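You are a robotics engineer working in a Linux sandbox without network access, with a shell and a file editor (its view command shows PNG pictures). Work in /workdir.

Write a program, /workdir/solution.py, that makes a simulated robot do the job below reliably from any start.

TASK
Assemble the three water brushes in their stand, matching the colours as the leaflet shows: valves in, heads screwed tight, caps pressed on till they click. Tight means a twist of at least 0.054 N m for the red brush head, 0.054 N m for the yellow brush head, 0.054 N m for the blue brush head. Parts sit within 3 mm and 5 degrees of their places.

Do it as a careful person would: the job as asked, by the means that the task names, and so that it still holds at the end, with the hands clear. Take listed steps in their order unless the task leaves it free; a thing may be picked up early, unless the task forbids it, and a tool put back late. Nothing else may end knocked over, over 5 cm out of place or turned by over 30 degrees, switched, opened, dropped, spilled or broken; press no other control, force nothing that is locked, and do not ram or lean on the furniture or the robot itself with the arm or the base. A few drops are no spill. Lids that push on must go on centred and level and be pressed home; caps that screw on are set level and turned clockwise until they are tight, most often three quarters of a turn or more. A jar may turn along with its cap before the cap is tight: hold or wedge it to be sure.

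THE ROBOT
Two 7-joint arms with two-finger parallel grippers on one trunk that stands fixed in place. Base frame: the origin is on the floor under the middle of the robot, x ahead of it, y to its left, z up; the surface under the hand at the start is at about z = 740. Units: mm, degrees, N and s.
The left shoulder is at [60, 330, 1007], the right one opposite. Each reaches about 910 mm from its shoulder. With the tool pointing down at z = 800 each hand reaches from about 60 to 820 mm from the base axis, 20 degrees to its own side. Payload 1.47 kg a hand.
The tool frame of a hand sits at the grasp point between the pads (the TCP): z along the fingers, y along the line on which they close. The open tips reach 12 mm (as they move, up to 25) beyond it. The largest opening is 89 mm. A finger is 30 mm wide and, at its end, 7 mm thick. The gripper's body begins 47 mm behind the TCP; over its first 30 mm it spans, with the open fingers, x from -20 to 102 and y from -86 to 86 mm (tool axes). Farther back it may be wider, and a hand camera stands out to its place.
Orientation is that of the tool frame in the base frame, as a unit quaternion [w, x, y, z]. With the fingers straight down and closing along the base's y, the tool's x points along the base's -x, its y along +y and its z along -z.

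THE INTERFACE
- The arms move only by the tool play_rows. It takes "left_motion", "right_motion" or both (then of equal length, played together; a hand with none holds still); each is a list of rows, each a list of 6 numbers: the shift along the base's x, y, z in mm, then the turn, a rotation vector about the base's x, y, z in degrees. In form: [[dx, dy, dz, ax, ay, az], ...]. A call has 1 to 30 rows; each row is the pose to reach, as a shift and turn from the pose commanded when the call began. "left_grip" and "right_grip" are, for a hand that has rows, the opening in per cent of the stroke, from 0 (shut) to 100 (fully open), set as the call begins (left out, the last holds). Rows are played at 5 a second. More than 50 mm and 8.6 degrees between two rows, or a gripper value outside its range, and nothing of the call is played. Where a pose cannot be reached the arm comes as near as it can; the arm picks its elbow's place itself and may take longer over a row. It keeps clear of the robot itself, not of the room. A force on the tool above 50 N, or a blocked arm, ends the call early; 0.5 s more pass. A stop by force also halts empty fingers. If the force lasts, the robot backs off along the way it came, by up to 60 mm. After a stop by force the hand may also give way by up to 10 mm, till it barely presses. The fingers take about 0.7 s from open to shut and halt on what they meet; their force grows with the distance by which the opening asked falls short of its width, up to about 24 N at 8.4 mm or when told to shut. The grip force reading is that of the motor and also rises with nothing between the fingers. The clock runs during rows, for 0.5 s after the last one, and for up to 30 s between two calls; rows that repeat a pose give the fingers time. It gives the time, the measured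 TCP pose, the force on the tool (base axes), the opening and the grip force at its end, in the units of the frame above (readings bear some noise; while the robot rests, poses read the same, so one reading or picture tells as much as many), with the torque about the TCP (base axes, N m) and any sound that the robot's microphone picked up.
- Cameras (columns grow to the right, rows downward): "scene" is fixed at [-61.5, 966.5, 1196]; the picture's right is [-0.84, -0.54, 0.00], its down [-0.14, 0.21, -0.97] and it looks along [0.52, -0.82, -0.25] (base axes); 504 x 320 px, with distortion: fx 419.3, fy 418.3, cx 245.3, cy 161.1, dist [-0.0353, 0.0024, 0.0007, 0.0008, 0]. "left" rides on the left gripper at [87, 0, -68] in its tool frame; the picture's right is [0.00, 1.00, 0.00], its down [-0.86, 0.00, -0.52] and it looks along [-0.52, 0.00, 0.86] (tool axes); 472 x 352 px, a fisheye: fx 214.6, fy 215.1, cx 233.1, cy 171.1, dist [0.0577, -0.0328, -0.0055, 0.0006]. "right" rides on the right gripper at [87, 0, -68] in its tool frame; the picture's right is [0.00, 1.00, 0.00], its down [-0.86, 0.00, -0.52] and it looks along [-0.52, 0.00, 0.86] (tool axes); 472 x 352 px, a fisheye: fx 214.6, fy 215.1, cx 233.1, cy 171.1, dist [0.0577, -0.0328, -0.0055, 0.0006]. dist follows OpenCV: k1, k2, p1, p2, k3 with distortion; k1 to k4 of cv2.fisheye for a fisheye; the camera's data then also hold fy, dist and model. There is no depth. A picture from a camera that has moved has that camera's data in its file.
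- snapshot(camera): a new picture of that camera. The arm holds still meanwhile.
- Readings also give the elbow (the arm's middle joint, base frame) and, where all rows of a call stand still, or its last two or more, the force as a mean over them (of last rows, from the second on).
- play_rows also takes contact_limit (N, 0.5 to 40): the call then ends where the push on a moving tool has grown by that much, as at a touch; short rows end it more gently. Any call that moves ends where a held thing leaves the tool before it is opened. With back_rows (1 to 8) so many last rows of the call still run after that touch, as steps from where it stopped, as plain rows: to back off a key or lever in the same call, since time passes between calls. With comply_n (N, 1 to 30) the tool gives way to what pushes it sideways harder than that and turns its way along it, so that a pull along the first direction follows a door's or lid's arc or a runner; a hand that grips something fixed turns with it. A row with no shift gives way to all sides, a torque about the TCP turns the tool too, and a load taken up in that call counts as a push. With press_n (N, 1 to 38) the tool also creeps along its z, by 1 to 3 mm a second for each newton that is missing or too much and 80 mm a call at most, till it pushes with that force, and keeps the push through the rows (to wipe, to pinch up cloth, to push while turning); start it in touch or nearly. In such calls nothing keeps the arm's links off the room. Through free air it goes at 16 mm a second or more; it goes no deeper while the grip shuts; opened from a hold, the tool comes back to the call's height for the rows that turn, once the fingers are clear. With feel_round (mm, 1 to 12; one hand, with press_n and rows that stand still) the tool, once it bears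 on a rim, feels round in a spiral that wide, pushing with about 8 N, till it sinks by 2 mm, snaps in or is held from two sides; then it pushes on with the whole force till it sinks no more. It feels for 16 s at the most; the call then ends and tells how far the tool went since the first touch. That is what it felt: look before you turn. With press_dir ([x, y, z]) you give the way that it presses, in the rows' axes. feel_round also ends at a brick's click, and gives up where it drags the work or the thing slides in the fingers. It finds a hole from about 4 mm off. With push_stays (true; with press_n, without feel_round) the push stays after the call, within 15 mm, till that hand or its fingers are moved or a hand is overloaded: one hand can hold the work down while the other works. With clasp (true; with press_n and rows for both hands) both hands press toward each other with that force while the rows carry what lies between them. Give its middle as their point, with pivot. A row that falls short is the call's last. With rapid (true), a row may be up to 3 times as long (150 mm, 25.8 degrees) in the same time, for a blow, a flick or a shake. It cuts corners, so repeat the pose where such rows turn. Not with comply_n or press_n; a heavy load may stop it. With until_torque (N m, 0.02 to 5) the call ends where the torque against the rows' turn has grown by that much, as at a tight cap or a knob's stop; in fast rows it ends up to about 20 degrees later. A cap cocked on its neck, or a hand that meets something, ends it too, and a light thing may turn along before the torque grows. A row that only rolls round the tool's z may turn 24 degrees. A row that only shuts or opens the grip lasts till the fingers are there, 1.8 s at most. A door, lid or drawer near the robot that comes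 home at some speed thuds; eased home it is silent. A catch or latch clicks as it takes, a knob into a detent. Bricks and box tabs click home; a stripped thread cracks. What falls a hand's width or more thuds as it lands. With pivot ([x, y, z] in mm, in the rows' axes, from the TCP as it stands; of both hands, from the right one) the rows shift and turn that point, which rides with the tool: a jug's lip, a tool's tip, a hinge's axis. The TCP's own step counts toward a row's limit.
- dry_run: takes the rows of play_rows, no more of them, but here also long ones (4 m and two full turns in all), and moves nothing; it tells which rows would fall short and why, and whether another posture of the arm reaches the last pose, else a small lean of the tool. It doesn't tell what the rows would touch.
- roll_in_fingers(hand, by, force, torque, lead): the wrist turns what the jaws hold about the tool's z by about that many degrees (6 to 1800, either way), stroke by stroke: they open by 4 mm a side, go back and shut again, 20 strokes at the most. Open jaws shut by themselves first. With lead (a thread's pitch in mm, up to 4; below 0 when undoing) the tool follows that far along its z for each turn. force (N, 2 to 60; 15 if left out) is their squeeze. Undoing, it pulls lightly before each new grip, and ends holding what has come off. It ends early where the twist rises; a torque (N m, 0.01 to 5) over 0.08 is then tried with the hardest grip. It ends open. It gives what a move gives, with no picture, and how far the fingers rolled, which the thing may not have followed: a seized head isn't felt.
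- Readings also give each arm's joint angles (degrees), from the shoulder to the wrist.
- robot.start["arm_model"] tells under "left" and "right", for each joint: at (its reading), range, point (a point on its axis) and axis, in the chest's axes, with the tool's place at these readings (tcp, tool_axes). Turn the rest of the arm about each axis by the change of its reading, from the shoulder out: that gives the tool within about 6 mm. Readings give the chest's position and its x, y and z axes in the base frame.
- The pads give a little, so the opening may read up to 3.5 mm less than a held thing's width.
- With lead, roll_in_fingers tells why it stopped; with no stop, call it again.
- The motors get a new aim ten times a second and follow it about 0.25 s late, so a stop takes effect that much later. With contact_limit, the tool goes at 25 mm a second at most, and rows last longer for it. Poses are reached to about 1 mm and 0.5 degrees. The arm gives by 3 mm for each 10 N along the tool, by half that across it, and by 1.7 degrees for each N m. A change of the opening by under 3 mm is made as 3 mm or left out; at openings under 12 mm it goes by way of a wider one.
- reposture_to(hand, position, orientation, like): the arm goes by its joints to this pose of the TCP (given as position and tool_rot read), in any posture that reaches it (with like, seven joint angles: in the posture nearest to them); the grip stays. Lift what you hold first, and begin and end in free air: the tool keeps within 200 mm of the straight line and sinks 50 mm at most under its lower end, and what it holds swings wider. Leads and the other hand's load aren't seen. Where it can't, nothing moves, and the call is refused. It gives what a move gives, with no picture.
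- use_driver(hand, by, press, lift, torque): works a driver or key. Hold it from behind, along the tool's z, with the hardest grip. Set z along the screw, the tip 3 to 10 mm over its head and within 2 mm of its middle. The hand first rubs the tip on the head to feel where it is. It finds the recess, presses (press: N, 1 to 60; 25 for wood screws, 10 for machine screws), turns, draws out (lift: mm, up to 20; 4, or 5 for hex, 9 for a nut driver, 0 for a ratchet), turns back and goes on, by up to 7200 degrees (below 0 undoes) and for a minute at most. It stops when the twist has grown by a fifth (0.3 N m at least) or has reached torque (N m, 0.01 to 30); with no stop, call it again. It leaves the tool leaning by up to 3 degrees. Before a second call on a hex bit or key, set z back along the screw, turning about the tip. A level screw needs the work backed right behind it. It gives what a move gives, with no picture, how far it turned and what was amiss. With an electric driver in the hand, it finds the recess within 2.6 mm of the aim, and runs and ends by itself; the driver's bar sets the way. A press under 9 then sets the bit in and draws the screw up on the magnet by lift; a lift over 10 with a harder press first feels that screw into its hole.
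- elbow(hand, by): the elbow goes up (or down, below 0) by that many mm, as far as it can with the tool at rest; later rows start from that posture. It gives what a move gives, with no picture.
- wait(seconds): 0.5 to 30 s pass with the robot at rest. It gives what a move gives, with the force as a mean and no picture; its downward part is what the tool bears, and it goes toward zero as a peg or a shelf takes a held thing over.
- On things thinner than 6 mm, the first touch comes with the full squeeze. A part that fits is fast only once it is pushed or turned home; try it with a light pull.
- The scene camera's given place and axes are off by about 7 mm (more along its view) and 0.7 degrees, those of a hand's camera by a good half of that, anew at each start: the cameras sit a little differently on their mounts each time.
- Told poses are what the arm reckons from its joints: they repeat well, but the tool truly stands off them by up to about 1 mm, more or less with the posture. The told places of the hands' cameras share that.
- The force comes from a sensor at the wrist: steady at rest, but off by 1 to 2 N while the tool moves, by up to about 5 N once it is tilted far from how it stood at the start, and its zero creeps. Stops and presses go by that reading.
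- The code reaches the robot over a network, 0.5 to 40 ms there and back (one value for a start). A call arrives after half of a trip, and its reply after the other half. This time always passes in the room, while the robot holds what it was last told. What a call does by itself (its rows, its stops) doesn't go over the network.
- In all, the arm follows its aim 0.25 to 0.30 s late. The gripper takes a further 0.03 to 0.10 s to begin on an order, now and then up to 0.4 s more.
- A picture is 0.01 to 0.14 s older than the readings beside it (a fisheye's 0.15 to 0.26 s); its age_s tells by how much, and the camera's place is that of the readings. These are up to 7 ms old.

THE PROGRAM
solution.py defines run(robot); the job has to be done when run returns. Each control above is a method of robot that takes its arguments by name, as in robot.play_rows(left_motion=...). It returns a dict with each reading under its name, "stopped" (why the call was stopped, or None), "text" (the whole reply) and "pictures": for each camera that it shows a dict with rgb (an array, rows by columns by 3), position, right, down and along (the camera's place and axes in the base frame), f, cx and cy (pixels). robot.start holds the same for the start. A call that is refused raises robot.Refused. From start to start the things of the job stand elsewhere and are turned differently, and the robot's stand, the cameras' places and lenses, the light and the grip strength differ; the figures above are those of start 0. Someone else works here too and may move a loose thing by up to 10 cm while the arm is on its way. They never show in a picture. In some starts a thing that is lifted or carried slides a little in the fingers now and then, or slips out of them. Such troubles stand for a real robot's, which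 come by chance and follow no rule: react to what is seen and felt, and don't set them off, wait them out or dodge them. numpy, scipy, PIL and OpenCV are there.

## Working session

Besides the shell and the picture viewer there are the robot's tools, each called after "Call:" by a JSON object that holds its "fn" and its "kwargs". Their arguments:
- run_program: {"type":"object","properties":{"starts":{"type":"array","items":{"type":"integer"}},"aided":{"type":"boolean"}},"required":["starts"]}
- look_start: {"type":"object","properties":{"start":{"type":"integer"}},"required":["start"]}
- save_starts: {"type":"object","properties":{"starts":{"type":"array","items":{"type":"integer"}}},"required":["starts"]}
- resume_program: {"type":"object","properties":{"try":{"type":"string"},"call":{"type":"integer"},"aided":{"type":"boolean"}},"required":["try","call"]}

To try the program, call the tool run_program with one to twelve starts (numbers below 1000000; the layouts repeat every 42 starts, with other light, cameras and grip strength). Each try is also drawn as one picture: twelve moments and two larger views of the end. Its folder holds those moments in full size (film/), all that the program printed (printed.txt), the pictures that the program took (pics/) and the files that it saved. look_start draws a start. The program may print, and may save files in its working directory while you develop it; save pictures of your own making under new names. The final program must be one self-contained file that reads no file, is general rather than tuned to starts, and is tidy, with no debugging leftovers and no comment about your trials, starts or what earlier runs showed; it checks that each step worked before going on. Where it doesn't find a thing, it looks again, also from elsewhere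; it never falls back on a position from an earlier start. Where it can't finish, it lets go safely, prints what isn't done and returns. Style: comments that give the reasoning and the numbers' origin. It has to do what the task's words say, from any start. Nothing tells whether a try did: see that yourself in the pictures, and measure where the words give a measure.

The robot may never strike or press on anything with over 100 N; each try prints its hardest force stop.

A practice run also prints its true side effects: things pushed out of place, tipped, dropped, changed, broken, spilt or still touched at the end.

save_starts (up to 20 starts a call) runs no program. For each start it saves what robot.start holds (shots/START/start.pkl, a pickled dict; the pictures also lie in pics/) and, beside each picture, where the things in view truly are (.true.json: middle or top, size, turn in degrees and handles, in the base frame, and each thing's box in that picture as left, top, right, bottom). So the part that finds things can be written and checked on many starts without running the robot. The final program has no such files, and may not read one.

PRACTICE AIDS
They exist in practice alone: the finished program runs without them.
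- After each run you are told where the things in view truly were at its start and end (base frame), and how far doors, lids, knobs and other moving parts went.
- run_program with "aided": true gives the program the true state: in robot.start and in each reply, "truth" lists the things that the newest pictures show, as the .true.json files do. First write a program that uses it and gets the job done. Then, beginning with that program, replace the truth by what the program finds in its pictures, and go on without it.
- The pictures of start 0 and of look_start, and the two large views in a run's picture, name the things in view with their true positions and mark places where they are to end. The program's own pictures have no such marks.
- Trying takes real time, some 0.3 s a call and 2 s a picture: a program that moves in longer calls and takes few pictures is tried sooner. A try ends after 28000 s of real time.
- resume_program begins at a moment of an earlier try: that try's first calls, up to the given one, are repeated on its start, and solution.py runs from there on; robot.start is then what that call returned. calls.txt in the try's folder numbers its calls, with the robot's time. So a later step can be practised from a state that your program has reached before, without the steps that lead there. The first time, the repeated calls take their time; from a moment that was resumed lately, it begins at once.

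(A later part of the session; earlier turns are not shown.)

```bash
cd /workdir; ./build.sh; cp -r src src_041; cat src/a_base.py src/b_world.py src/c_arm.py
```

```text
2234 solution.py
"""Assembles three water brushes in their stand, in the leaflet's order: barrels, valves, heads, caps.

Lengths are in mm and angles in degrees, in the base frame unless said otherwise.
"""
import copy
import functools
import itertools

import cv2
import numpy as np
from scipy.optimize import least_squares
from scipy.spatial.transform import Rotation

HANDS = ("left", "right")
COLOURS = ("red", "yellow", "blue")
X, Y, Z = np.eye(3)

# Sizes of the things, measured on rectified close-up pictures and by touch.
TABLE = 740.0
BOARD_TOP = TABLE + 9
STAND_SIZE = np.array([176.0, 72.0, 36.0])
STAND_TOP = TABLE + STAND_SIZE[2]
SOCKET_SIZE = np.array([21.0, 16.0])
SOCKET_DEPTH = 28.0
SOCKET_PITCH = 56.0
DOT_OFFSET = 25.0          # from a socket to its coloured dot
DOT_RADIUS = 7.5
DOT_HEIGHT = 0.5           # the dots are stickers that stand a little proud
STAND_OFFSET = 4.0         # from the row of sockets to the stand's middle, toward the dots
LEAFLET_SIZE = np.array([420.0, 297.0])
LEAFLET_LEAN = 27.0

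# The parts as convex pieces: a material ("own" is the part's colour) and (height, radius) pairs, counted from the end
# that goes down. The barrel's flat body is given apart; only its neck is round.
BARREL_BODY = np.array([20.0, 15.0, 90.5])
BORE_RADIUS = 4.2
SHAPES = {
    "barrel": [("own", [(90, 6.5), (102, 6.5)])],
    "valve": [("dark", [(0, 2.3), (1.8, 3.6), (10, 3.6)]), ("dark", [(10, 5.7), (19.3, 5.7), (20, 5)]), ("dark", [(20, 1.7), (22, 1.7)])],
    "head": [("own", [(0, 10), (26.5, 10)]), (None, [(26.5, 7.7), (36, 7.7), (44, 3.4)]), (None, [(44, 3.2), (48, 3.6), (60, 0.5)])],
    "cap": [("own", [(0, 9.5), (47.5, 9.6), (49, 8.6)])],
}
KINDS = list(SHAPES)
LENGTH = {kind: shape[-1][1][-1][0] for kind, shape in SHAPES.items()}
MIDDLE = {"barrel": 51.0, "valve": 13.0, "head": 13.25, "cap": 24.5}   # of the piece that shows the part's colour


class Trouble(Exception):
    """A step did not work out; the caller looks again or gives up."""


def unit(v):
    v = np.asarray(v, float)
    return v / np.sqrt((v * v).sum(axis=-1, keepdims=True))


def turn(axis, degrees):
    return cv2.Rodrigues(np.radians(degrees) * np.asarray(axis, float))[0]


def turn_between(R_from, R_to):
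    """The rotation vector, in degrees about the base's axes, that takes one orientation to the other."""
    return Rotation.from_matrix(R_to @ R_from.T).as_rotvec(degrees=True)


def heading(degrees):
    return turn(Z, degrees)[:, 0]


def heading_of(v):
    return float(np.degrees(np.arctan2(v[1], v[0])))


def angle(u, v):
    return float(np.degrees(np.arccos(np.clip(unit(u) @ unit(v), -1, 1))))


def frame(z, x_near):
    """Axes with the given z, and with x as near to x_near as it can be."""
    z = unit(z)
    x = unit(x_near - z * (x_near @ z))
    return np.column_stack([x, np.cross(z, x), z])


def grid(*ranges):
    return np.array(list(itertools.product(*ranges)), float)


class Pose:
    """A place p and axes R (as columns)."""

    def __init__(self, p, R):
        self.p, self.R = np.asarray(p, float), np.asarray(R, float)

    def __call__(self, local):
        return np.asarray(local, float) @ self.R.T + self.p

    def __matmul__(self, other):
        return Pose(self(other.p), self.R @ other.R)

    def __add__(self, shift):
        return Pose(self.p + shift, self.R)

    def __sub__(self, shift):
        return Pose(self.p - shift, self.R)

    def local(self, points):
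        return (np.asarray(points, float) - self.p) @ self.R

    def inverse(self):
        return Pose(-self.p @ self.R, self.R.T)

    def nudged(self, change):
        """Shifted by change[:3] and turned by change[3:] (degrees), both in its own axes."""
        return self @ Pose(change[:3], turn(change[3:], 1.0))

    def spun(self, clockwise):
        """Turned about the vertical."""
        return Pose(self.p, turn(Z, -clockwise) @ self.R)

    def toward(self, other, share):
        return Pose(self.p + share * (other.p - self.p), turn(turn_between(self.R, other.R), share) @ self.R)

    @property
    def axis(self):
        return self.R[:, 2]


# ---------------------------------------------------------------- what stands on the table

class Solid:
    """A box, or a cylinder along its z, by its middle and half sizes."""

    def __init__(self, pose, half, round_=False):
        self.pose, self.half, self.round = pose, np.array(half, float), round_

    @property
    def reach(self):
        """From its middle along the base's axes."""
        return np.abs(self.pose.R) @ self.half

    def distance(self, points):
        """Below 0 for points inside."""
        x, y, z = np.abs(self.pose.R.T @ (points - self.pose.p).T)
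        if self.round:
            x, y = np.sqrt(x * x + y * y), -np.inf
        x, y, z = x - self.half[0], y - self.half[1], z - self.half[2]
        outside = np.sqrt(np.maximum(x, 0) ** 2 + np.maximum(y, 0) ** 2 + np.maximum(z, 0) ** 2)
        return outside + np.minimum(np.maximum(np.maximum(x, y), z), 0)

    def blocks(self, points, eye):
        """Which points the solid, taken as a box, hides from the eye. Points on its near faces are not hidden."""
        start = self.pose.local(eye)
        way = self.pose.local(points) - start + 1e-9
        a, b = (-self.half - start) / way, (self.half - start) / way
        enter, leave = np.minimum(a, b).max(axis=1), np.maximum(a, b).min(axis=1)
        return (enter < leave) & (enter < 0.99) & (leave > 0)


class Heap(Solid):
    """Something of unknown shape, by the cells of a plan that it covers. Its height isn't seen, so it is taken as that
    of a crumpled shirt: 25 mm at its edge, and 65 mm farther in."""

    def __init__(self, plan, covered):
        low, high = plan.points[covered].min(axis=0) * [1, 1, 0] + TABLE * Z, plan.points[covered].max(axis=0) * [1, 1, 0] + (TABLE + 65) * Z
        super().__init__(Pose((low + high) / 2, np.eye(3)), (high - low) / 2)
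        outside, inside = (cv2.distanceTransform(cells.astype(np.uint8), cv2.DIST_L2, 5) for cells in (~covered, covered))
        self.corner, self.step, self.outside = plan.LOW, plan.step, (outside - inside) * plan.step

    def distance(self, points):
        outside = sample(self.outside, (points[:, :2] - self.corner)[:, ::-1] / self.step)
        above = points[:, 2] - TABLE - np.clip(25 - outside, 25, 65)
        return np.hypot(np.maximum(outside, 0), np.maximum(above, 0)) + np.minimum(np.maximum(outside, above), 0)


def block(pose, middle, size, round_=False):
    return Solid(Pose(pose(middle), pose.R), np.array(size) / 2, round_)


def ring(radius, z=0.0, x=0.0, y=0.0):
    around = np.arange(24) * np.pi / 12
    return np.column_stack([x + radius * np.cos(around), y + radius * np.sin(around), np.full(24, z)])


def corners(middle, size):
    return np.array(middle) + grid(*[(-0.5, 0.5)] * 3) * size


class Part:
    """A barrel, valve, head or cap. Its pose sits on the end that goes down, with z toward the other end."""

    def __init__(self, kind, colour, pose):
        self.kind, self.colour, self.pose = kind, colour, pose

    def __str__(self):
        return self.kind if self.kind == "valve" else f"{self.colour} {self.kind}"

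    def at(self, pose):
        return Part(self.kind, self.colour, pose)

    @property
    def middle(self):
        """The middle of the piece that shows the part's colour."""
        return self.pose(MIDDLE[self.kind] * Z)

    def pieces(self):
        """Convex pieces, as (vertices in the part's axes, material)."""
        out = [(np.vstack([ring(radius, z) for z, radius in profile]), self.colour if material == "own" else material)
               for material, profile in SHAPES[self.kind]]
        if self.kind == "barrel":   # its long edges are rounded by 4.5 mm, its ends by 3 mm
            x, y, half = BARREL_BODY / 2 - [4.5, 4.5, 0]
            body = [ring(radius, half + end * (half - short), sx * x, sy * y)[::2]
                    for sx, sy, end in grid(*[(-1, 1)] * 3) for radius, short in ((4.5, 3), (3.6, 0.9), (1.5, 0))]
            out.append((np.vstack(body), self.colour))
        return out

    def vertices(self):
        return self.pose(np.vstack([vertices for vertices, _ in self.pieces()]))

    def solids(self):
        out = []
        for _, profile in SHAPES[self.kind]:
            (bottom, _), (top, radius) = np.min(profile, axis=0), np.max(profile, axis=0)
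            out.append(block(self.pose, [0, 0, (bottom + top) / 2], [2 * radius, 2 * radius, top - bottom], True))
        if self.kind == "barrel":
            out.append(block(self.pose, [0, 0, BARREL_BODY[2] / 2], BARREL_BODY))
        return out

    def balls(self):
        """Rows of (x, y, z, radius) that cover the part."""
        along = np.linspace(6, LENGTH[self.kind] - 6, 6)
        return np.column_stack([self.pose(np.outer(along, Z)), np.full(6, 7.0 if self.kind == "valve" else 11.0)])


class Board:
    """A parts board, by the middle of its top: it carries either two rails and a bar, or six pegs."""
    SIZE = 200.0
    RAILS = [((-60, 0, 6), (8, 168, 12)), ((-5, 0, 6), (8, 168, 12)), ((75, 0, 7), (24, 160, 14))]
    PEGS = [((x, y, 4), (12, 12, 8)) for x in (-50, 50) for y in (-61, 0, 61)]

    def __init__(self, pose, railed):
        self.pose, self.railed = pose, railed

    def pieces(self):
        tops = [corners(middle, size) for middle, size in self.RAILS] if self.railed else \
            [np.vstack([ring(size[0] / 2, z, x, y) for z in (0, size[2])]) for (x, y, _), size in self.PEGS]
        plate = corners([0, 0, (TABLE - BOARD_TOP) / 2], [self.SIZE, self.SIZE, BOARD_TOP - TABLE])
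        return [(plate, "wood")] + [(top, None) for top in tops]

    def solids(self):
        plate = block(self.pose, [0, 0, -20], [self.SIZE, self.SIZE, 40])   # into the table: nothing lies under it
        return [plate] + [block(self.pose, middle, size, not self.railed)
                          for middle, size in (self.RAILS if self.railed else self.PEGS)]


class World:
    """What the robot believes about the table."""

    def __init__(self):
        self.stand = None      # Pose on the middle socket's mouth: x toward the blue socket or the red, y toward the dots
        self.slots = {}        # colour -> x of its socket in the stand's axes
        self.leaflet = None    # Pose on the middle of its lower edge: y up the sheet, z out of its face
        self.boards = []
        self.clutter = []      # solids round things that are no part of the job
        self.loose = []        # parts on the table
        self.built = {colour: [] for colour in COLOURS}   # kinds in each socket, from the bottom up
        self.fast = set()      # those of them, as (kind, colour), that are felt to be home
        self.mistaken = []     # places where something looked like a part from afar, but not from near
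        self.snags = []        # places of parts on the way down to which the fingers met something

    def socket(self, colour):
        return Pose(self.stand([self.slots[colour], 0, 0]), self.stand.R)

    def seat(self, kind, colour):
        """Where a part sits when it is home."""
        above_floor = {"barrel": 0, "valve": 92, "head": 90, "cap": 117}[kind]
        return self.socket(colour) + Z * (above_floor - SOCKET_DEPTH)

    def brush_solids(self, but=None):
        out = []
        for colour, kinds in self.built.items():
            for kind in kinds if colour != but else ():
                # A head that is not yet screwed down stands up to 12 mm higher.
                for lift in (0, 12) if kind == "head" and (kind, colour) not in self.fast else (0,):
                    out += Part(kind, colour, self.seat(kind, colour) + Z * lift).solids()
        return out

    def fixtures(self):
        out = []
        if self.leaflet is not None:
            out.append(block(self.leaflet, [0, LEAFLET_SIZE[1] / 2, -40], [*LEAFLET_SIZE, 80]))
        if self.stand is not None:
            out.append(block(self.stand, [0, STAND_OFFSET, -STAND_SIZE[2] / 2], STAND_SIZE))
        return out

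    def supports(self):
        return self.fixtures() + [solid for board in self.boards for solid in board.solids()]

    def solids(self, skip=(), skip_brush=None):
        things = [solid for thing in self.boards + self.loose if thing not in skip for solid in thing.solids()]
        return things + self.clutter + self.fixtures() + self.brush_solids(but=skip_brush)


def near(solids, point, within):
    return [solid for solid in solids if solid.distance(point[None])[0] < within]


def clearance(balls, solids, table=True):
    """The least gap between balls, as rows of (x, y, z, radius), and the solids or the table."""
    centres, radii = balls[:, :3], balls[:, 3]
    least = float((centres[:, 2] - radii).min() - TABLE) if table else 60.0
    low, high = (centres - radii[:, None]).min(axis=0), (centres + radii[:, None]).max(axis=0)
    for solid in solids:
        if (np.maximum(low - solid.pose.p, solid.pose.p - high) - solid.reach).max() < least:
            least = min(least, float((solid.distance(centres) - radii).min()))
    return least


# ---------------------------------------------------------------- the robot's shape and joints

STROKE = 88.8
FINGER_HALF_WIDTH = 15.0


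def tip_depth(opening):
    """How far the fingertips reach beyond the TCP: they swing on 55 mm links, 12 mm when open and 25 at most."""
    return np.sqrt(55.0 ** 2 - (opening / 2 - 9) ** 2) - 30


@functools.lru_cache
def finger_balls(opening):
    """Points on both fingers, in tool axes: 7 mm thick over the last 12 mm, and 13 mm thick behind that."""
    across = np.linspace(-FINGER_HALF_WIDTH, FINGER_HALF_WIDTH, 9)
    outline = [(0, 0), (3.5, 0), (7, 0), (0, 6), (7, 6), (0, 12), (7, 12), (13, 12), (0, 20), (13, 20),
               (0, 30), (13, 30), (0, 45), (13, 45)]
    return np.array([(x, side * (opening / 2 + out), tip_depth(opening) - back, 0)
                     for x in across for side in (-1, 1) for out, back in outline])


@functools.lru_cache
def palm_balls(opening):
    """The rest of the hand, as the other hand's camera shows it: knuckles, body, a box on its back, the camera."""
    tip = tip_depth(opening)
    balls = [(x, side * (opening / 2 + out), tip - back, 9) for side in (-1, 1)
             for x, out, back in ((0, 16, 52), (0, 28, 63), (0, 38, 70), (0, 46, 75), (-8, 7, 58), (8, 7, 58))]
    balls += [(x, y, -63, 14) for x in (-12, 12) for y in (-42, -21, 0, 21, 42)]
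    balls += [(0, y, z, r) for y in (-26, 0, 26) for z, r in ((-85, 31), (-115, 36), (-150, 39))]
    balls += [(-46, y, z, 18) for y in (-9, 9) for z in (-100, -120)]
    balls += [(96, 0, -88, 24), (68, 0, -110, 12), (0, 0, -190, 56), (0, 0, -245, 48)]
    return np.array(balls, float)


def finger_boxes(opening):
    """Corners of the convex pieces that hide part of the hand's own picture: tips, fingers, knuckles and links."""
    tip, half = tip_depth(opening), opening / 2
    spans = [((-15, 15), (half, half + 7), (tip - 12, tip)), ((-15, 15), (half, half + 13), (tip - 48, tip - 12)),
             ((-18, 18), (half, half + 19), (tip - 64, tip - 46)), ((-9, 9), (half, half + 34), (tip - 80, tip - 55)),
             ((-9, 9), (half, half + 58), (tip - 85, tip - 68))]
    return [grid(*span) * [1, side, 1] for span in spans for side in (-1, 1)]


def placed(balls, pose):
    return np.column_stack([pose(balls[:, :3]), balls[:, 3]])


class Arm:
    """Forward and inverse kinematics from the robot's own description of its joints."""

    def __init__(self, model, chest):
        self.at, self.range = np.array(model["at"]), np.array(model["range"])
        self.range[5, 0] += 11   # near the wrist's backward limit, the robot would pick a posture of its own
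        self.points, self.axes = np.array(model["point"]) + chest, unit(model["axis"])
        self.tool = Pose(np.array(model["tcp"]) + chest,
                         Rotation.from_matrix(np.array(model["tool_axes"]).T).as_matrix())

    def chain(self, joints):
        """The tool's pose, and each joint's point and axis."""
        R, shift, points, axes = np.eye(3), np.zeros(3), np.empty((7, 3)), np.empty((7, 3))
        for i, change in enumerate(joints - self.at):
            points[i], axes[i] = R @ self.points[i] + shift, R @ self.axes[i]
            R = R @ turn(self.axes[i], change)
            shift = points[i] - R @ self.points[i]
        return Pose(shift, R) @ self.tool, points, axes

    def solve(self, pose, seed, margin=6.0):
        """Joints near the seed that reach the pose (damped least squares; 1 radian counts as 200 mm), or None."""
        joints, best = np.array(seed, float), np.inf
        for step in range(60):
            tool, points, axes = self.chain(joints)
            error = np.r_[pose.p - tool.p, 200 * cv2.Rodrigues(pose.R @ tool.R.T)[0].ravel()]
            size = np.linalg.norm(error)
            if size < 0.3:
                return joints
            if step % 8 == 7:
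                if size > 0.9 * best:
                    break
                best = size
            J = np.vstack([np.cross(axes, tool.p - points).T, 200 * axes.T])
            change = J.T @ np.linalg.solve(J @ J.T + 150 * np.eye(6), error * min(1, 130 / size))
            joints = np.clip(joints + np.degrees(change), self.range[:, 0] + margin, self.range[:, 1] - margin)
        return None

    def may_reach(self, pose):
        """By the arm's model the wrist is 247 mm behind the TCP and 76 mm off its axis, and 648 mm from the shoulder
        at full stretch."""
        x, y, z = pose.local(self.points[0])
        return np.hypot(np.hypot(x, y) - 76, z + 247) < 646

    def postures(self, pose, near):
        """Several ways to reach a pose: from the given joints, and from each way that the wrist can fold."""
        if not self.may_reach(pose):
            return []
        to_tool = pose.p - self.points[0]
        seeds = [near]
        for roll, bend in ((0, 60), (0, -40), (-85, 60), (85, 60), (-85, -50), (85, -50)):
            seed = np.array([heading_of(to_tool) * self.axes[0][2], 25, 0, 100, roll, bend, 0])
            tool, _, axes = self.chain(seed)
            seed[6] = np.degrees(np.arctan2(np.cross(tool.R[:, 0], pose.R[:, 0]) @ axes[6], tool.R[:, 0] @ pose.R[:, 0]))
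            seeds.append(seed)
            if abs(seed[6]) > 120:
                seeds.append(np.r_[seed[:6], -np.sign(seed[6]) * 150])
        found = []
        for seed in seeds:
            joints = self.solve(pose, seed, margin=14)
            if joints is not None and all(np.abs(joints - other).max() > 15 for other in found):
                found.append(joints)
        return found

    def strain(self, joints):
        """A cost, in degrees of travel, of postures that leave little room: near a limit, stretched, with the wrist
        bent far back, or with the elbow low or near the trunk."""
        room = np.minimum(joints - self.range[:, 0], self.range[:, 1] - joints)
        elbow = self.chain(joints)[1][3]
        return 4 * np.maximum(35 - room, 0).sum() + 6 * max(45 - joints[3], 0) + 12 * max(-55 - joints[5], 0) \
            + 2 * max(60 - elbow[2] + self.points[0][2], 0) + max(200 - np.hypot(*elbow[:2]), 0)

    def balls(self, joints):
        """The links from the shoulder to the wrist. The forearm runs along the fifth axis, off the elbow's line, and
        ends in a housing whose corners stand out by 80 mm."""
        _, points, axes = self.chain(joints)
        forearm = points[4] - axes[4] * ((points[4] - points[3]) @ axes[4])
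        spans = ((points[1], points[3], 68, 5), (points[3], forearm, 62, 2), (forearm, points[4], 54, 8),
                 (points[4], points[4], 84, 1))
        return np.vstack([np.column_stack([np.linspace(a, b, n), np.full(n, r)]) for a, b, r, n in spans])
```

```bash
cd /workdir; cat src/d_motion.py src/e_view.py src/f_fit.py
```

```text
# ---------------------------------------------------------------- moving

# The hand camera in tool axes as designed; each run measures how it really sits.
CAMERA = Pose([86.5, 0, -67.7], frame([-0.516, 0, 0.857], Y))
TRUNK = np.array([[-50.0, 0, 1007, 100]])   # a ball round its top, which a forearm that comes from behind would meet
PARK_OUT = 520.0   # an idle hand waits this far to its own side, clear of everything the other one does


class Hand:
    """One arm with its gripper and camera."""

    def __init__(self, cell, name):
        self.cell, self.name = cell, name
        self.side = 1 if name == "left" else -1
        start = cell.robot.start
        self.arm = Arm(start["arm_model"][name], np.array(start["chest position"]))
        self.mount = Pose(np.zeros(3), np.eye(3))   # the camera's true pose in its told pose
        self.white = np.ones(3)                     # the table's colour in this camera
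        self.held = None                            # the part in the fingers, in tool axes
        self.asked = self.pose

    def read(self, what):
        return np.array(self.cell.reply[f"{self.name}_{what}"], float)

    @property
    def pose(self):
        w, x, y, z = self.read("tool_rot")
        return Pose(self.read("position"), Rotation.from_quat([x, y, z, w]).as_matrix())

    @property
    def joints(self):
        return self.read("joint angles")

    @property
    def opening(self):
        return float(self.read("width"))

    @property
    def other(self):
        return self.cell.hands[HANDS[self.name == "left"]]

    def tool_balls(self, opening=None):
        opening = self.opening if opening is None else opening
        balls = [finger_balls(opening)[::5], palm_balls(opening)]
        return np.vstack(balls + ([self.held.balls()] if self.held else []))

    def room(self, joints, solids, tool_balls):
        """The least gap of the whole arm to the table's things, to the other arm, to its own hand and to the trunk."""
        links, tool = self.arm.balls(joints), placed(tool_balls, self.arm.chain(joints)[0])
        other = np.vstack([self.other.arm.balls(self.other.joints), placed(palm_balls(STROKE), self.other.pose)])
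        mine = np.vstack([links, tool[tool[:, 3] > 12]])
        return min(clearance(np.vstack([links, tool]), solids), gap(mine, other) - 40,
                   gap(tool[::2], links[:6]), gap(links[:-1], TRUNK))

    def posture(self, pose, solids, near=None, need=8.0, opening=None, tool_balls=None):
        """The cheapest clear posture for a pose as (cost, joints), or None."""
        near = self.joints if near is None else near
        balls = self.tool_balls(opening) if tool_balls is None else tool_balls
        found = [(travel(near, joints) + self.arm.strain(joints), joints) for joints in self.arm.postures(pose, near)]
        for cost, joints in sorted(found, key=lambda option: option[0]):
            if self.room(joints, solids, balls) >= need:
                return cost, joints
        return None

    def raised(self, joints, by, solids):
        """The roomiest posture that has the tool so much higher, or drawn inward as well; None if there is none."""
        tool, balls = self.arm.chain(joints)[0], self.tool_balls()
        inward = unit(self.arm.points[0] + 330 * X + Y * self.side * 60 - tool.p) * [1, 1, 0]
        options = [self.arm.solve(tool + by * step, joints) for step in (Z, Z + inward, 0.3 * Z + inward)]
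        return max((option for option in options if option is not None), key=lambda option: self.room(option, solids, balls), default=None)

    def tightest(self, way, solids):
        """Where a way lacks room the most, as (lack, leg, joints), or None if it is clear."""
        balls, lacks = self.tool_balls(), []
        ends = [(self.room(end, solids, balls), end) for end in (way[0], way[-1])]
        for leg, (a, b) in enumerate(zip(way, way[1:])):
            for joints in np.linspace(a, b, int(np.abs(b - a).max() / 3) + 3)[1:-1]:
                # 30 mm of room on the way; near an end, no more than that end has, plus a little per degree.
                need = min(30, *(room - 3 + 0.3 * np.abs(joints - end).max() for room, end in ends))
                lacks.append((need - self.room(joints, solids, balls), leg, joints))
        worst = max(lacks, key=lambda lack: lack[0])
        return worst if worst[0] > 0 else None

    def route(self, goal, solids):
        """Postures to pass on the way to the goal. It is raised wherever it is tight; where that doesn't do, the hand
        rises first and comes down last."""
        for lift in (0, 60, 130):
            lifted = [self.raised(end, lift, solids) for end in (self.joints, goal) if lift]
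            way = [self.joints, *(joints for joints in lifted if joints is not None), goal]
            for _ in range(5 if lift else 3):
                tight = self.tightest(way, solids)
                if tight is None:
                    return way
                lack, leg, joints = tight
                joints = self.raised(joints, lack + 35, solids)
                if joints is None:
                    break
                way.insert(leg + 1, joints)
        raise Trouble(f"the {self.name} hand finds no clear way")

    def go(self, goal, pose=None):
        """Goes by the joints to a posture, round the things on the table."""
        solids = self.cell.world.solids()
        try:
            way = self.route(goal, solids)
        except Trouble:
            self.hops(self.route(self.home(), solids))
            way = self.route(goal, solids)
        self.hops(way, pose)

    def hops(self, way, last_pose=None):
        """The robot picks its own path, and only over a short swing is that sure to be the one that was checked."""
        stops = [joints for a, b in zip(way, way[1:]) for joints in np.linspace(a, b, int(travel(a, b) / 90) + 2)[1:]]
        for joints in stops:
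            self.hop(joints, last_pose if joints is stops[-1] else None)

    def hop(self, goal, pose=None, depth=0):
        """The robot refuses a swing that sags or bulges much; halves of the same swing do neither."""
        pose = pose or self.arm.chain(goal)[0]
        x, y, z, w = Rotation.from_matrix(pose.R).as_quat().tolist()
        try:
            self.cell.call("reposture_to", hand=self.name, position=pose.p.tolist(), orientation=[w, x, y, z], like=goal.tolist())
            self.asked = pose
        except self.cell.robot.Refused:
            if depth == 3:
                self.glide(pose)
            else:
                self.hop((self.joints + goal) / 2, None, depth + 1)
                self.hop(goal, pose, depth + 1)
        if np.linalg.norm(self.pose.p - pose.p) > 12:
            self.glide(self.pose + 25 * unit(unit(self.pose.p - pose.p) + 1.5 * Z))   # off whatever it may be leaning on
            raise Trouble(f"the {self.name} hand was held up on its way")
        if np.linalg.norm(self.read("elbow") - self.arm.chain(goal)[1][3]) > 60:
            raise Trouble(f"the {self.name} arm took another posture than the one that was checked")

    def home(self, out=330.0):
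        """A posture high over the table's near edge, fingers down and forward."""
        pose = Pose([430, self.side * out, 1030], frame(-Z + 0.4 * X, X))
        return self.arm.solve(pose, [0, -10, 0, 120, 0, 50, 0])

    def park(self):
        if self.pose.p[1] * self.side < PARK_OUT - 30:
            self.go(self.home(PARK_OUT))

    def rows(self, rows, opening=None, **options):
        """Plays rows and tells why they stopped, or None."""
        options[f"{self.name}_motion"] = np.asarray(rows, float).tolist()
        if opening is not None:
            options[f"{self.name}_grip"] = float(np.clip(100 * opening / STROKE, 0, 100))
        return self.cell.call("play_rows", **options)["stopped"]

    @property
    def aim(self):
        """The pose that rows count from. It is the one last asked for, which the arm misses by some 0.5 mm, anew
        for each pose; where the arm is far from that, it was stopped and counts from where it is."""
        now = self.pose
        on_course = np.linalg.norm(self.asked.p - now.p) < 1.8 and np.linalg.norm(turn_between(self.asked.R, now.R)) < 1.5
        return self.asked if on_course else now

    def glide(self, pose, step=35.0, **options):
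        """A straight move. Tells why it stopped, or None."""
        while True:
            start = self.aim
            move = np.r_[pose.p - start.p, turn_between(start.R, pose.R)]
            count = int(max(np.linalg.norm(move[:3]) / step, np.linalg.norm(move[3:]) / 8)) + 1
            stopped = self.rows([move * (i + 1) / count for i in range(count)][:30], **options)
            # After a touch the robot counts from the line, as far along as the tool got.
            share = (self.pose.p - start.p) @ move[:3] / (move[:3] @ move[:3] + 1e-6) if stopped else min(30 / count, 1)
            self.asked = start.toward(pose, share)
            if stopped or count <= 30:
                return stopped

    def spin(self, middle, to, step=22.0, **options):
        """Turns the tool about the vertical to so many degrees clockwise from the middle pose. Tells why it stopped,
        or None."""
        by = to + turn_between(middle.R, self.aim.R)[2]
        count = int(abs(by) / (step if middle.axis[2] < -0.999 else 8)) + 1   # only a pure roll may have longer rows
        self.asked = middle.spun(to)
        # The last row comes twice, since the wrist lags behind.
        return self.rows([[0, 0, 0, 0, 0, -by * min(i + 1, count) / count] for i in range(count + 1)], **options)

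    def grip(self, opening):
        self.rows(np.zeros((1, 6)), opening)

    def reach(self, pose, solids=None):
        """Goes to a pose by whatever way is clear."""
        found = self.posture(pose, self.cell.world.solids() if solids is None else solids, need=3)
        if found is None:
            raise Trouble(f"the {self.name} hand can't reach its place")
        self.go(found[1], pose)

    def picture(self):
        """A picture is up to 0.26 s older than the readings, so the arm rests for it first. Every picture also shows
        how a held part sits by now."""
        self.cell.call("wait", seconds=0.5)
        view = View(self.cell.robot.snapshot(camera=self.name)["pictures"][self.name], self)
        if holding(self):
            self.held = sight_held(self.held, view)
            view.cover([(view.tool @ self.held.pose)(vertices) for vertices, _ in self.held.pieces()])
        return view

    def viewpoint(self, target, eyes):
        """The cheapest clear (joints, pose) that has the target in sight from one of the given camera places."""
        solids, now, balls = self.cell.world.solids(), self.pose, self.tool_balls()
        options = []
        for rank, eye in enumerate(eyes):
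            ray, cost = unit(target - eye), 30 * rank + self.cell.whim(120)
            # The fingers hide the picture's lower third, so the target goes in its middle or up to 26 degrees higher.
            for roll, high in itertools.product(range(0, 360, 30), (0, 13, 26)):
                R = frame(ray, X + 0.01 * Y) @ turn(Z, roll) @ turn(X, -high)
                pose = Pose(eye, R) @ CAMERA.inverse()
                if pose.axis[2] < -0.4 and self.arm.may_reach(pose) and clearance(placed(balls, pose), solids) >= 15:
                    outward = unit((pose.p - self.arm.points[0]) * [1, 1, 0])
                    awkward = angle(pose.axis, 0.3 * outward - Z) + 0.15 * angle(pose.R[:, 0], outward)
                    options.append((cost + awkward + 0.5 * np.linalg.norm(turn_between(now.R, pose.R)), pose))
        reached = []
        for cost, pose in sorted(options, key=lambda option: option[0])[:25]:
            found = len(reached) < 4 and self.posture(pose, solids, need=15)
            if found:
                reached.append((cost + 0.2 * found[0], found[1], pose))
        return min(reached, key=lambda option: option[0])[1:] if reached else None

    def look(self, target, eyes):
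        found = self.viewpoint(target, eyes)
        if found is None:
            raise Trouble(f"the {self.name} hand finds no place to look from")
        self.go(*found)
        return self.picture().without_stand()


def gap(balls, others):
    apart = np.linalg.norm(balls[:, None, :3] - others[None, :, :3], axis=2)
    return float((apart - balls[:, None, 3] - others[None, :, 3]).min())


def travel(a, b):
    """The cost of going between two postures; the last joint only spins the hand, so it counts less."""
    return float(np.linalg.norm((a - b) * [1, 1, 1, 1, 1, 1, 0.6]))


class Cell:
    """The robot, its latest readings and its picture of the table."""

    def __init__(self, robot):
        self.robot, self.reply, self.world = robot, robot.start, World()
        self.hands = {name: Hand(self, name) for name in HANDS}
        self.clicks = 0     # heard so far
        self.setbacks = 0   # since the work last got further than ever
        self.chance = np.random.default_rng(0)

    def call(self, what, **arguments):
        self.reply = getattr(self.robot, what)(**arguments)
        self.clicks += any(line.startswith("heard") and ("snap" in line or "click" in line) for line in self.reply["text"].splitlines())
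        return self.reply

    def whim(self, size):
        """A random cost that comes in after a setback, so that the same choice isn't made over and over."""
        return self.chance.uniform(0, size) * min(self.setbacks / 2, 1)

    def nearest_first(self, point):
        return sorted(self.hands.values(), key=lambda hand: -hand.side * point[1])


# ---------------------------------------------------------------- pictures

HUES = {"red": 0, "yellow": 46, "blue": 221}


def ramp(value, zero, one):
    return np.clip((value - zero) / (one - zero), 0, 1)


def sample(image, pixels):
    """The image at fractional pixels, given in an array of any shape."""
    flat = np.asarray(pixels, np.float32).reshape(1, -1, 2)
    values = [cv2.remap(image, flat[:, at:at + 32000], None, cv2.INTER_LINEAR, borderMode=cv2.BORDER_REPLICATE)
              for at in range(0, flat.shape[1], 32000)]   # OpenCV limits a map's sides
    return np.hstack(values).reshape(np.shape(pixels)[:-1] + image.shape[2:])


class View:
    """A picture of a hand's fisheye camera, with the place that it was taken from."""

    def __init__(self, picture, hand):
        self.hand, self.tool, self.opening = hand, hand.pose, hand.opening
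        axes = np.column_stack([picture["right"], picture["down"], picture["along"]])
        # The camera's place is reckoned from the tool's, so that what is seen and where the tool goes agree.
        self.told = Pose(self.tool(CAMERA.p), Rotation.from_matrix(axes).as_matrix())
        self.focal, self.centre = np.array([picture["f"], picture["fy"]]), np.array([picture["cx"], picture["cy"]])
        self.lens = picture["dist"]
        self.rgb, self.maps, self.covers = picture["rgb"], {}, []

    @property
    def pose(self):
        return self.told @ self.hand.mount

    def project(self, points, pose=None):
        x, y, z = (pose or self.pose).local(np.reshape(points, (-1, 3))).T
        out = np.sqrt(x * x + y * y) + 1e-9
        off_axis = np.minimum(np.arctan2(out, z), 1.4)
        t, (k1, k2, k3, k4) = off_axis * off_axis, self.lens
        stretch = off_axis * (1 + t * (k1 + t * (k2 + t * (k3 + t * k4)))) / out
        pixels = np.array([x * stretch * self.focal[0] + self.centre[0], y * stretch * self.focal[1] + self.centre[1]]).T
        return pixels.reshape(np.shape(points)[:-1] + (2,))

    def scale(self, point):
        """Pixels per mm at a point."""
        return self.focal[0] / np.linalg.norm(point - self.pose.p)

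    def map(self, name):
        if name not in self.maps:
            self.maps[name] = self.make_map(name).astype(np.float32)
        return self.maps[name]

    def at(self, name, points):
        return sample(self.map(name), self.project(points))

    def make_map(self, name):
        """How much each pixel is like a material, from 0 to 1. With the table taken as neutral, the plastics have
        a saturation of 0.5 to 0.8; the wood has hue 33 and saturation 0.35."""
        if name == "rgb":
            return self.rgb / self.hand.white
        if name == "free":
            return self.free_pixels()
        hue, saturation, value = cv2.split(cv2.cvtColor(cv2.GaussianBlur(self.map("rgb"), (0, 0), 0.6), cv2.COLOR_RGB2HSV))
        saturation = saturation * value / (value + 6)   # the hue of nearly black pixels is only grain
        if name in HUES:
            off = np.abs((hue - HUES[name] + 180) % 360 - 180)
            strength = ramp(saturation + 0.014 * np.minimum(hue - 40, 12), 0.42, 0.58) if name == "yellow" \
                else ramp(saturation, 0.18, 0.45)
            # Closing fills the glint that runs along a round part.
            return cv2.morphologyEx(ramp(off, 24, 12) * strength, cv2.MORPH_CLOSE, np.ones((3, 3), np.uint8))
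        if name == "wood":
            return ramp(np.abs(hue - 31), 16, 8) * ramp(saturation, 0.1, 0.26)
        if name == "colourful":
            return ramp(saturation, 0.12, 0.35)
        if name == "dark":   # not bounded, so that it still tells black from the deep shadow at its foot
            return -1.5 * np.log(value + 4) - 1.5 * np.minimum(saturation, 0.3)
        # The black valves are darker or greyer than whatever is round them, in light and in shadow alike.
        blackness = -np.log(value + 4) - 2.5 * np.minimum(saturation, 0.3)
        size = int(np.clip(26 * self.focal[0] / max(self.told.p[2] - BOARD_TOP, 1), 15, 45))
        standing_out = cv2.morphologyEx(blackness, cv2.MORPH_TOPHAT, np.ones((size, size), np.uint8))
        blackest = cv2.dilate(cv2.blur(standing_out * self.map("free"), (3, 3)), np.ones((size // 2, size // 2), np.uint8))
        black = ramp(standing_out - np.clip(blackest - 0.8, 0, 0.6), 0.15, 0.65) * ramp(saturation, 0.3, 0.16) \
            * ramp(value / np.percentile(value, 85), 0.8, 0.55)
        # Blue blurred into wood looks grey too.
        return black * (1 - cv2.dilate(self.map("blue"), np.ones((5, 5), np.uint8)))

    def cover(self, pieces):
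        """From now on these convex pieces count as being in the way, like the hand."""
        self.covers += pieces
        self.maps.pop("free", None)

    def without_stand(self):
        """Covers the brushes and the stand's marks, which would pass for loose parts."""
        world = self.hand.cell.world
        self.cover([solid.pose(corners(np.zeros(3), 2 * solid.half)) for solid in world.brush_solids()])
        self.cover([world.stand(vertices) for vertices, _ in stand_marks(world)])
        return self

    def free_pixels(self):
        """1 inside the lens's circle wherever the hand itself is not in the way."""
        height, width = self.rgb.shape[:2]
        u, v = np.meshgrid(np.arange(width), np.arange(height))
        free = (np.hypot(u - self.centre[0], v - self.centre[1]) < 1.05 * self.focal[0]).astype(np.uint8)
        free[:2], free[int(self.centre[1] + 0.62 * self.focal[1]):] = 0, 0
        for vertices in [*map(self.tool, finger_boxes(self.opening)), *self.covers]:
            cv2.fillConvexPoly(free, cv2.convexHull(self.project(vertices).round().astype(np.int32)), 0)
        return cv2.erode(free, np.ones((3, 3), np.uint8))


# ---------------------------------------------------------------- laying a known shape over its edges in pictures

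def outline(pieces, pose, view):
    """The visible outline of convex pieces stacked along z: points in their axes, outward normals, and materials."""
    eye = pose.local(view.pose.p)
    axes = frame(np.mean([vertices.mean(axis=0) for vertices, _ in pieces], axis=0) - eye, unit([1, 0.37, 0.11]))

    def flat(points):   # as a pinhole camera that looks straight at the thing would see it
        v = (points - eye) @ axes
        return v[:, :2] / v[:, 2:]

    loops = [vertices[cv2.convexHull(flat(vertices).astype(np.float32), returnPoints=False).ravel()] for vertices, _ in pieces]
    loops = [np.vstack([loop, loop[:1]]) for loop in loops]
    depth = [np.abs(vertices[:, 2].mean() - eye[2]) for vertices, _ in pieces]
    points, normals, materials = [], [], []
    for i, loop in enumerate(loops):
        along = np.r_[0, np.cumsum(np.linalg.norm(np.diff(view.project(pose(loop)), axis=0), axis=1))]
        steps = np.arange(0.5, along[-1], 2.0)
        here, ahead = (np.column_stack([np.interp(s, along, loop[:, k]) for k in range(3)]) for s in (steps, steps + 0.4))
        for j, other in enumerate(loops):
            if j != i and (depth[j] < depth[i] or pieces[j][1] == pieces[i][1]):
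                rim = flat(other)
                outward = unit(np.diff(rim, axis=0) + 1e-12)[:, ::-1] * [1, -1]
                shown = ((flat(here)[:, None] - rim[:-1]) * outward).sum(axis=2).max(axis=1) > 0.5 / view.focal[0]
                here, ahead = here[shown], ahead[shown]
        points.append(here)
        normals.append(unit(view.project(pose(ahead)) - view.project(pose(here)) + 1e-9)[:, ::-1] * [1, -1])
        materials += [pieces[i][1]] * len(here)
    return np.vstack(points), np.vstack(normals), np.array(materials, object)


def edges(view, pixels, normals, materials, reach):
    """Along each normal, the offset of the nearest strong edge that has the material inside, and how clear it is."""
    steps = np.arange(-reach - 2, reach + 2.1, 0.5)
    lines = pixels[:, None] + steps[:, None] * normals[:, None]
    rgb = sample(view.map("rgb"), lines)
    slope = np.zeros(lines.shape[:2])
    slope[:, 1:-1] = np.linalg.norm(rgb[:, 2:] - rgb[:, :-2], axis=2) / (rgb.mean(axis=(1, 2))[:, None] + 25)
    right_way = np.full_like(slope, 0.4)
    for material in set(materials) - {None}:
        likeness = sample(view.map(material), lines[materials == material])
        right_way[materials == material, 4:-4] = np.clip(likeness[:, :-8] - likeness[:, 8:], 0.02, 1)
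    merit = np.sqrt(slope) * right_way * np.exp(-0.7 * (steps / reach) ** 2)
    merit[:, 1:-1] *= (slope[:, 1:-1] >= slope[:, 2:]) & (slope[:, 1:-1] >= slope[:, :-2])
    rows, best = np.arange(len(pixels)), merit[:, 4:-4].argmax(axis=1) + 4
    before, peak, after = (slope[rows, best + k] for k in (-1, 0, 1))
    offset = steps[best] + 0.25 * np.clip((before - after) / (before - 2 * peak + after - 1e-9), -2, 2)
    return offset, ramp(peak, 0.04, 0.14) * right_way[rows, best] * (merit[rows, best] > 0)


def shows(view, points, solids):
    """Which points are hidden neither by the hand nor by the given solids."""
    shown = view.at("free", points) > 0.99
    for solid in solids:
        shown &= ~solid.blocks(points, view.pose.p)
    return shown


def fit(pieces, pose, views, slack, pivot=np.zeros(3), reach=5.0, solids=(), masked=True):
    """Moves a shape until its outline lies on edges in all views. Slack tells how far (one sigma: mm along, then
    degrees about, its own axes) the given pose may be off at the pivot; reach is the first search's, in pixels.
    Returns the pose, and the share of the outline that then has an edge."""
    def moved(change):
        R = turn(change[3:], 1.0)
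        return pose @ Pose(pivot + change[:3] - R @ pivot, R)

    change, slack, support = np.zeros(6), np.maximum(slack, 1e-3), 0.0
    for radius in np.round(2 * np.geomspace(reach, 1.5, int(np.log2(reach) * 2))) / 2:
        now = moved(change)
        slopes, offsets, clear = [np.zeros((0, 6))], [[]], [[]]
        for view in views:
            points, normals, materials = outline(pieces, now, view)
            keep = shows(view, now(points), solids) if masked and len(points) else np.ones(len(points), bool)
            if keep.any():
                points, normals = points[keep], normals[keep]
                pixels, *shifted = view.project(now(points) + np.vstack([np.zeros(3), 0.1 * pose.R.T])[:, None])
                offset, clearness = edges(view, pixels, normals, materials[keep], radius)
                per_mm = ((shifted - pixels) * normals).sum(axis=2).T / 0.1
                slopes.append(np.hstack([per_mm, np.radians(np.cross((now(points) - now(pivot)) @ pose.R, per_mm))]))
                offsets.append(offset)
                clear.append(clearness)
        J, offsets, clear = np.vstack(slopes), np.concatenate(offsets), np.concatenate(clear)
        if not len(offsets):
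            break
        step = np.zeros(6)
        for width in (radius, radius / 2, radius / 3):   # reweighting lets go of edges that belong to other things
            weights = clear / (1 + ((offsets - J @ step) / width) ** 2) ** 2
            step = np.linalg.solve((J.T * weights) @ J + np.diag(slack ** -2), (J.T * weights) @ offsets - change / slack ** 2)
        change = change + step
        support = float((ramp(clear, 0, 0.35) * ramp(np.abs(offsets - J @ step), 1.4, 0.6)).mean())
    return moved(change), support


def best_fit(pieces, poses, *arguments, clearly=0.04):
    """A fit from each of several first guesses; a later guess has to be clearly better than the first."""
    fits = [fit(pieces, pose, *arguments) for pose in poses]
    best = max(fits, key=lambda result: result[1])
    return best if best[1] > fits[0][1] + clearly else fits[0]
```

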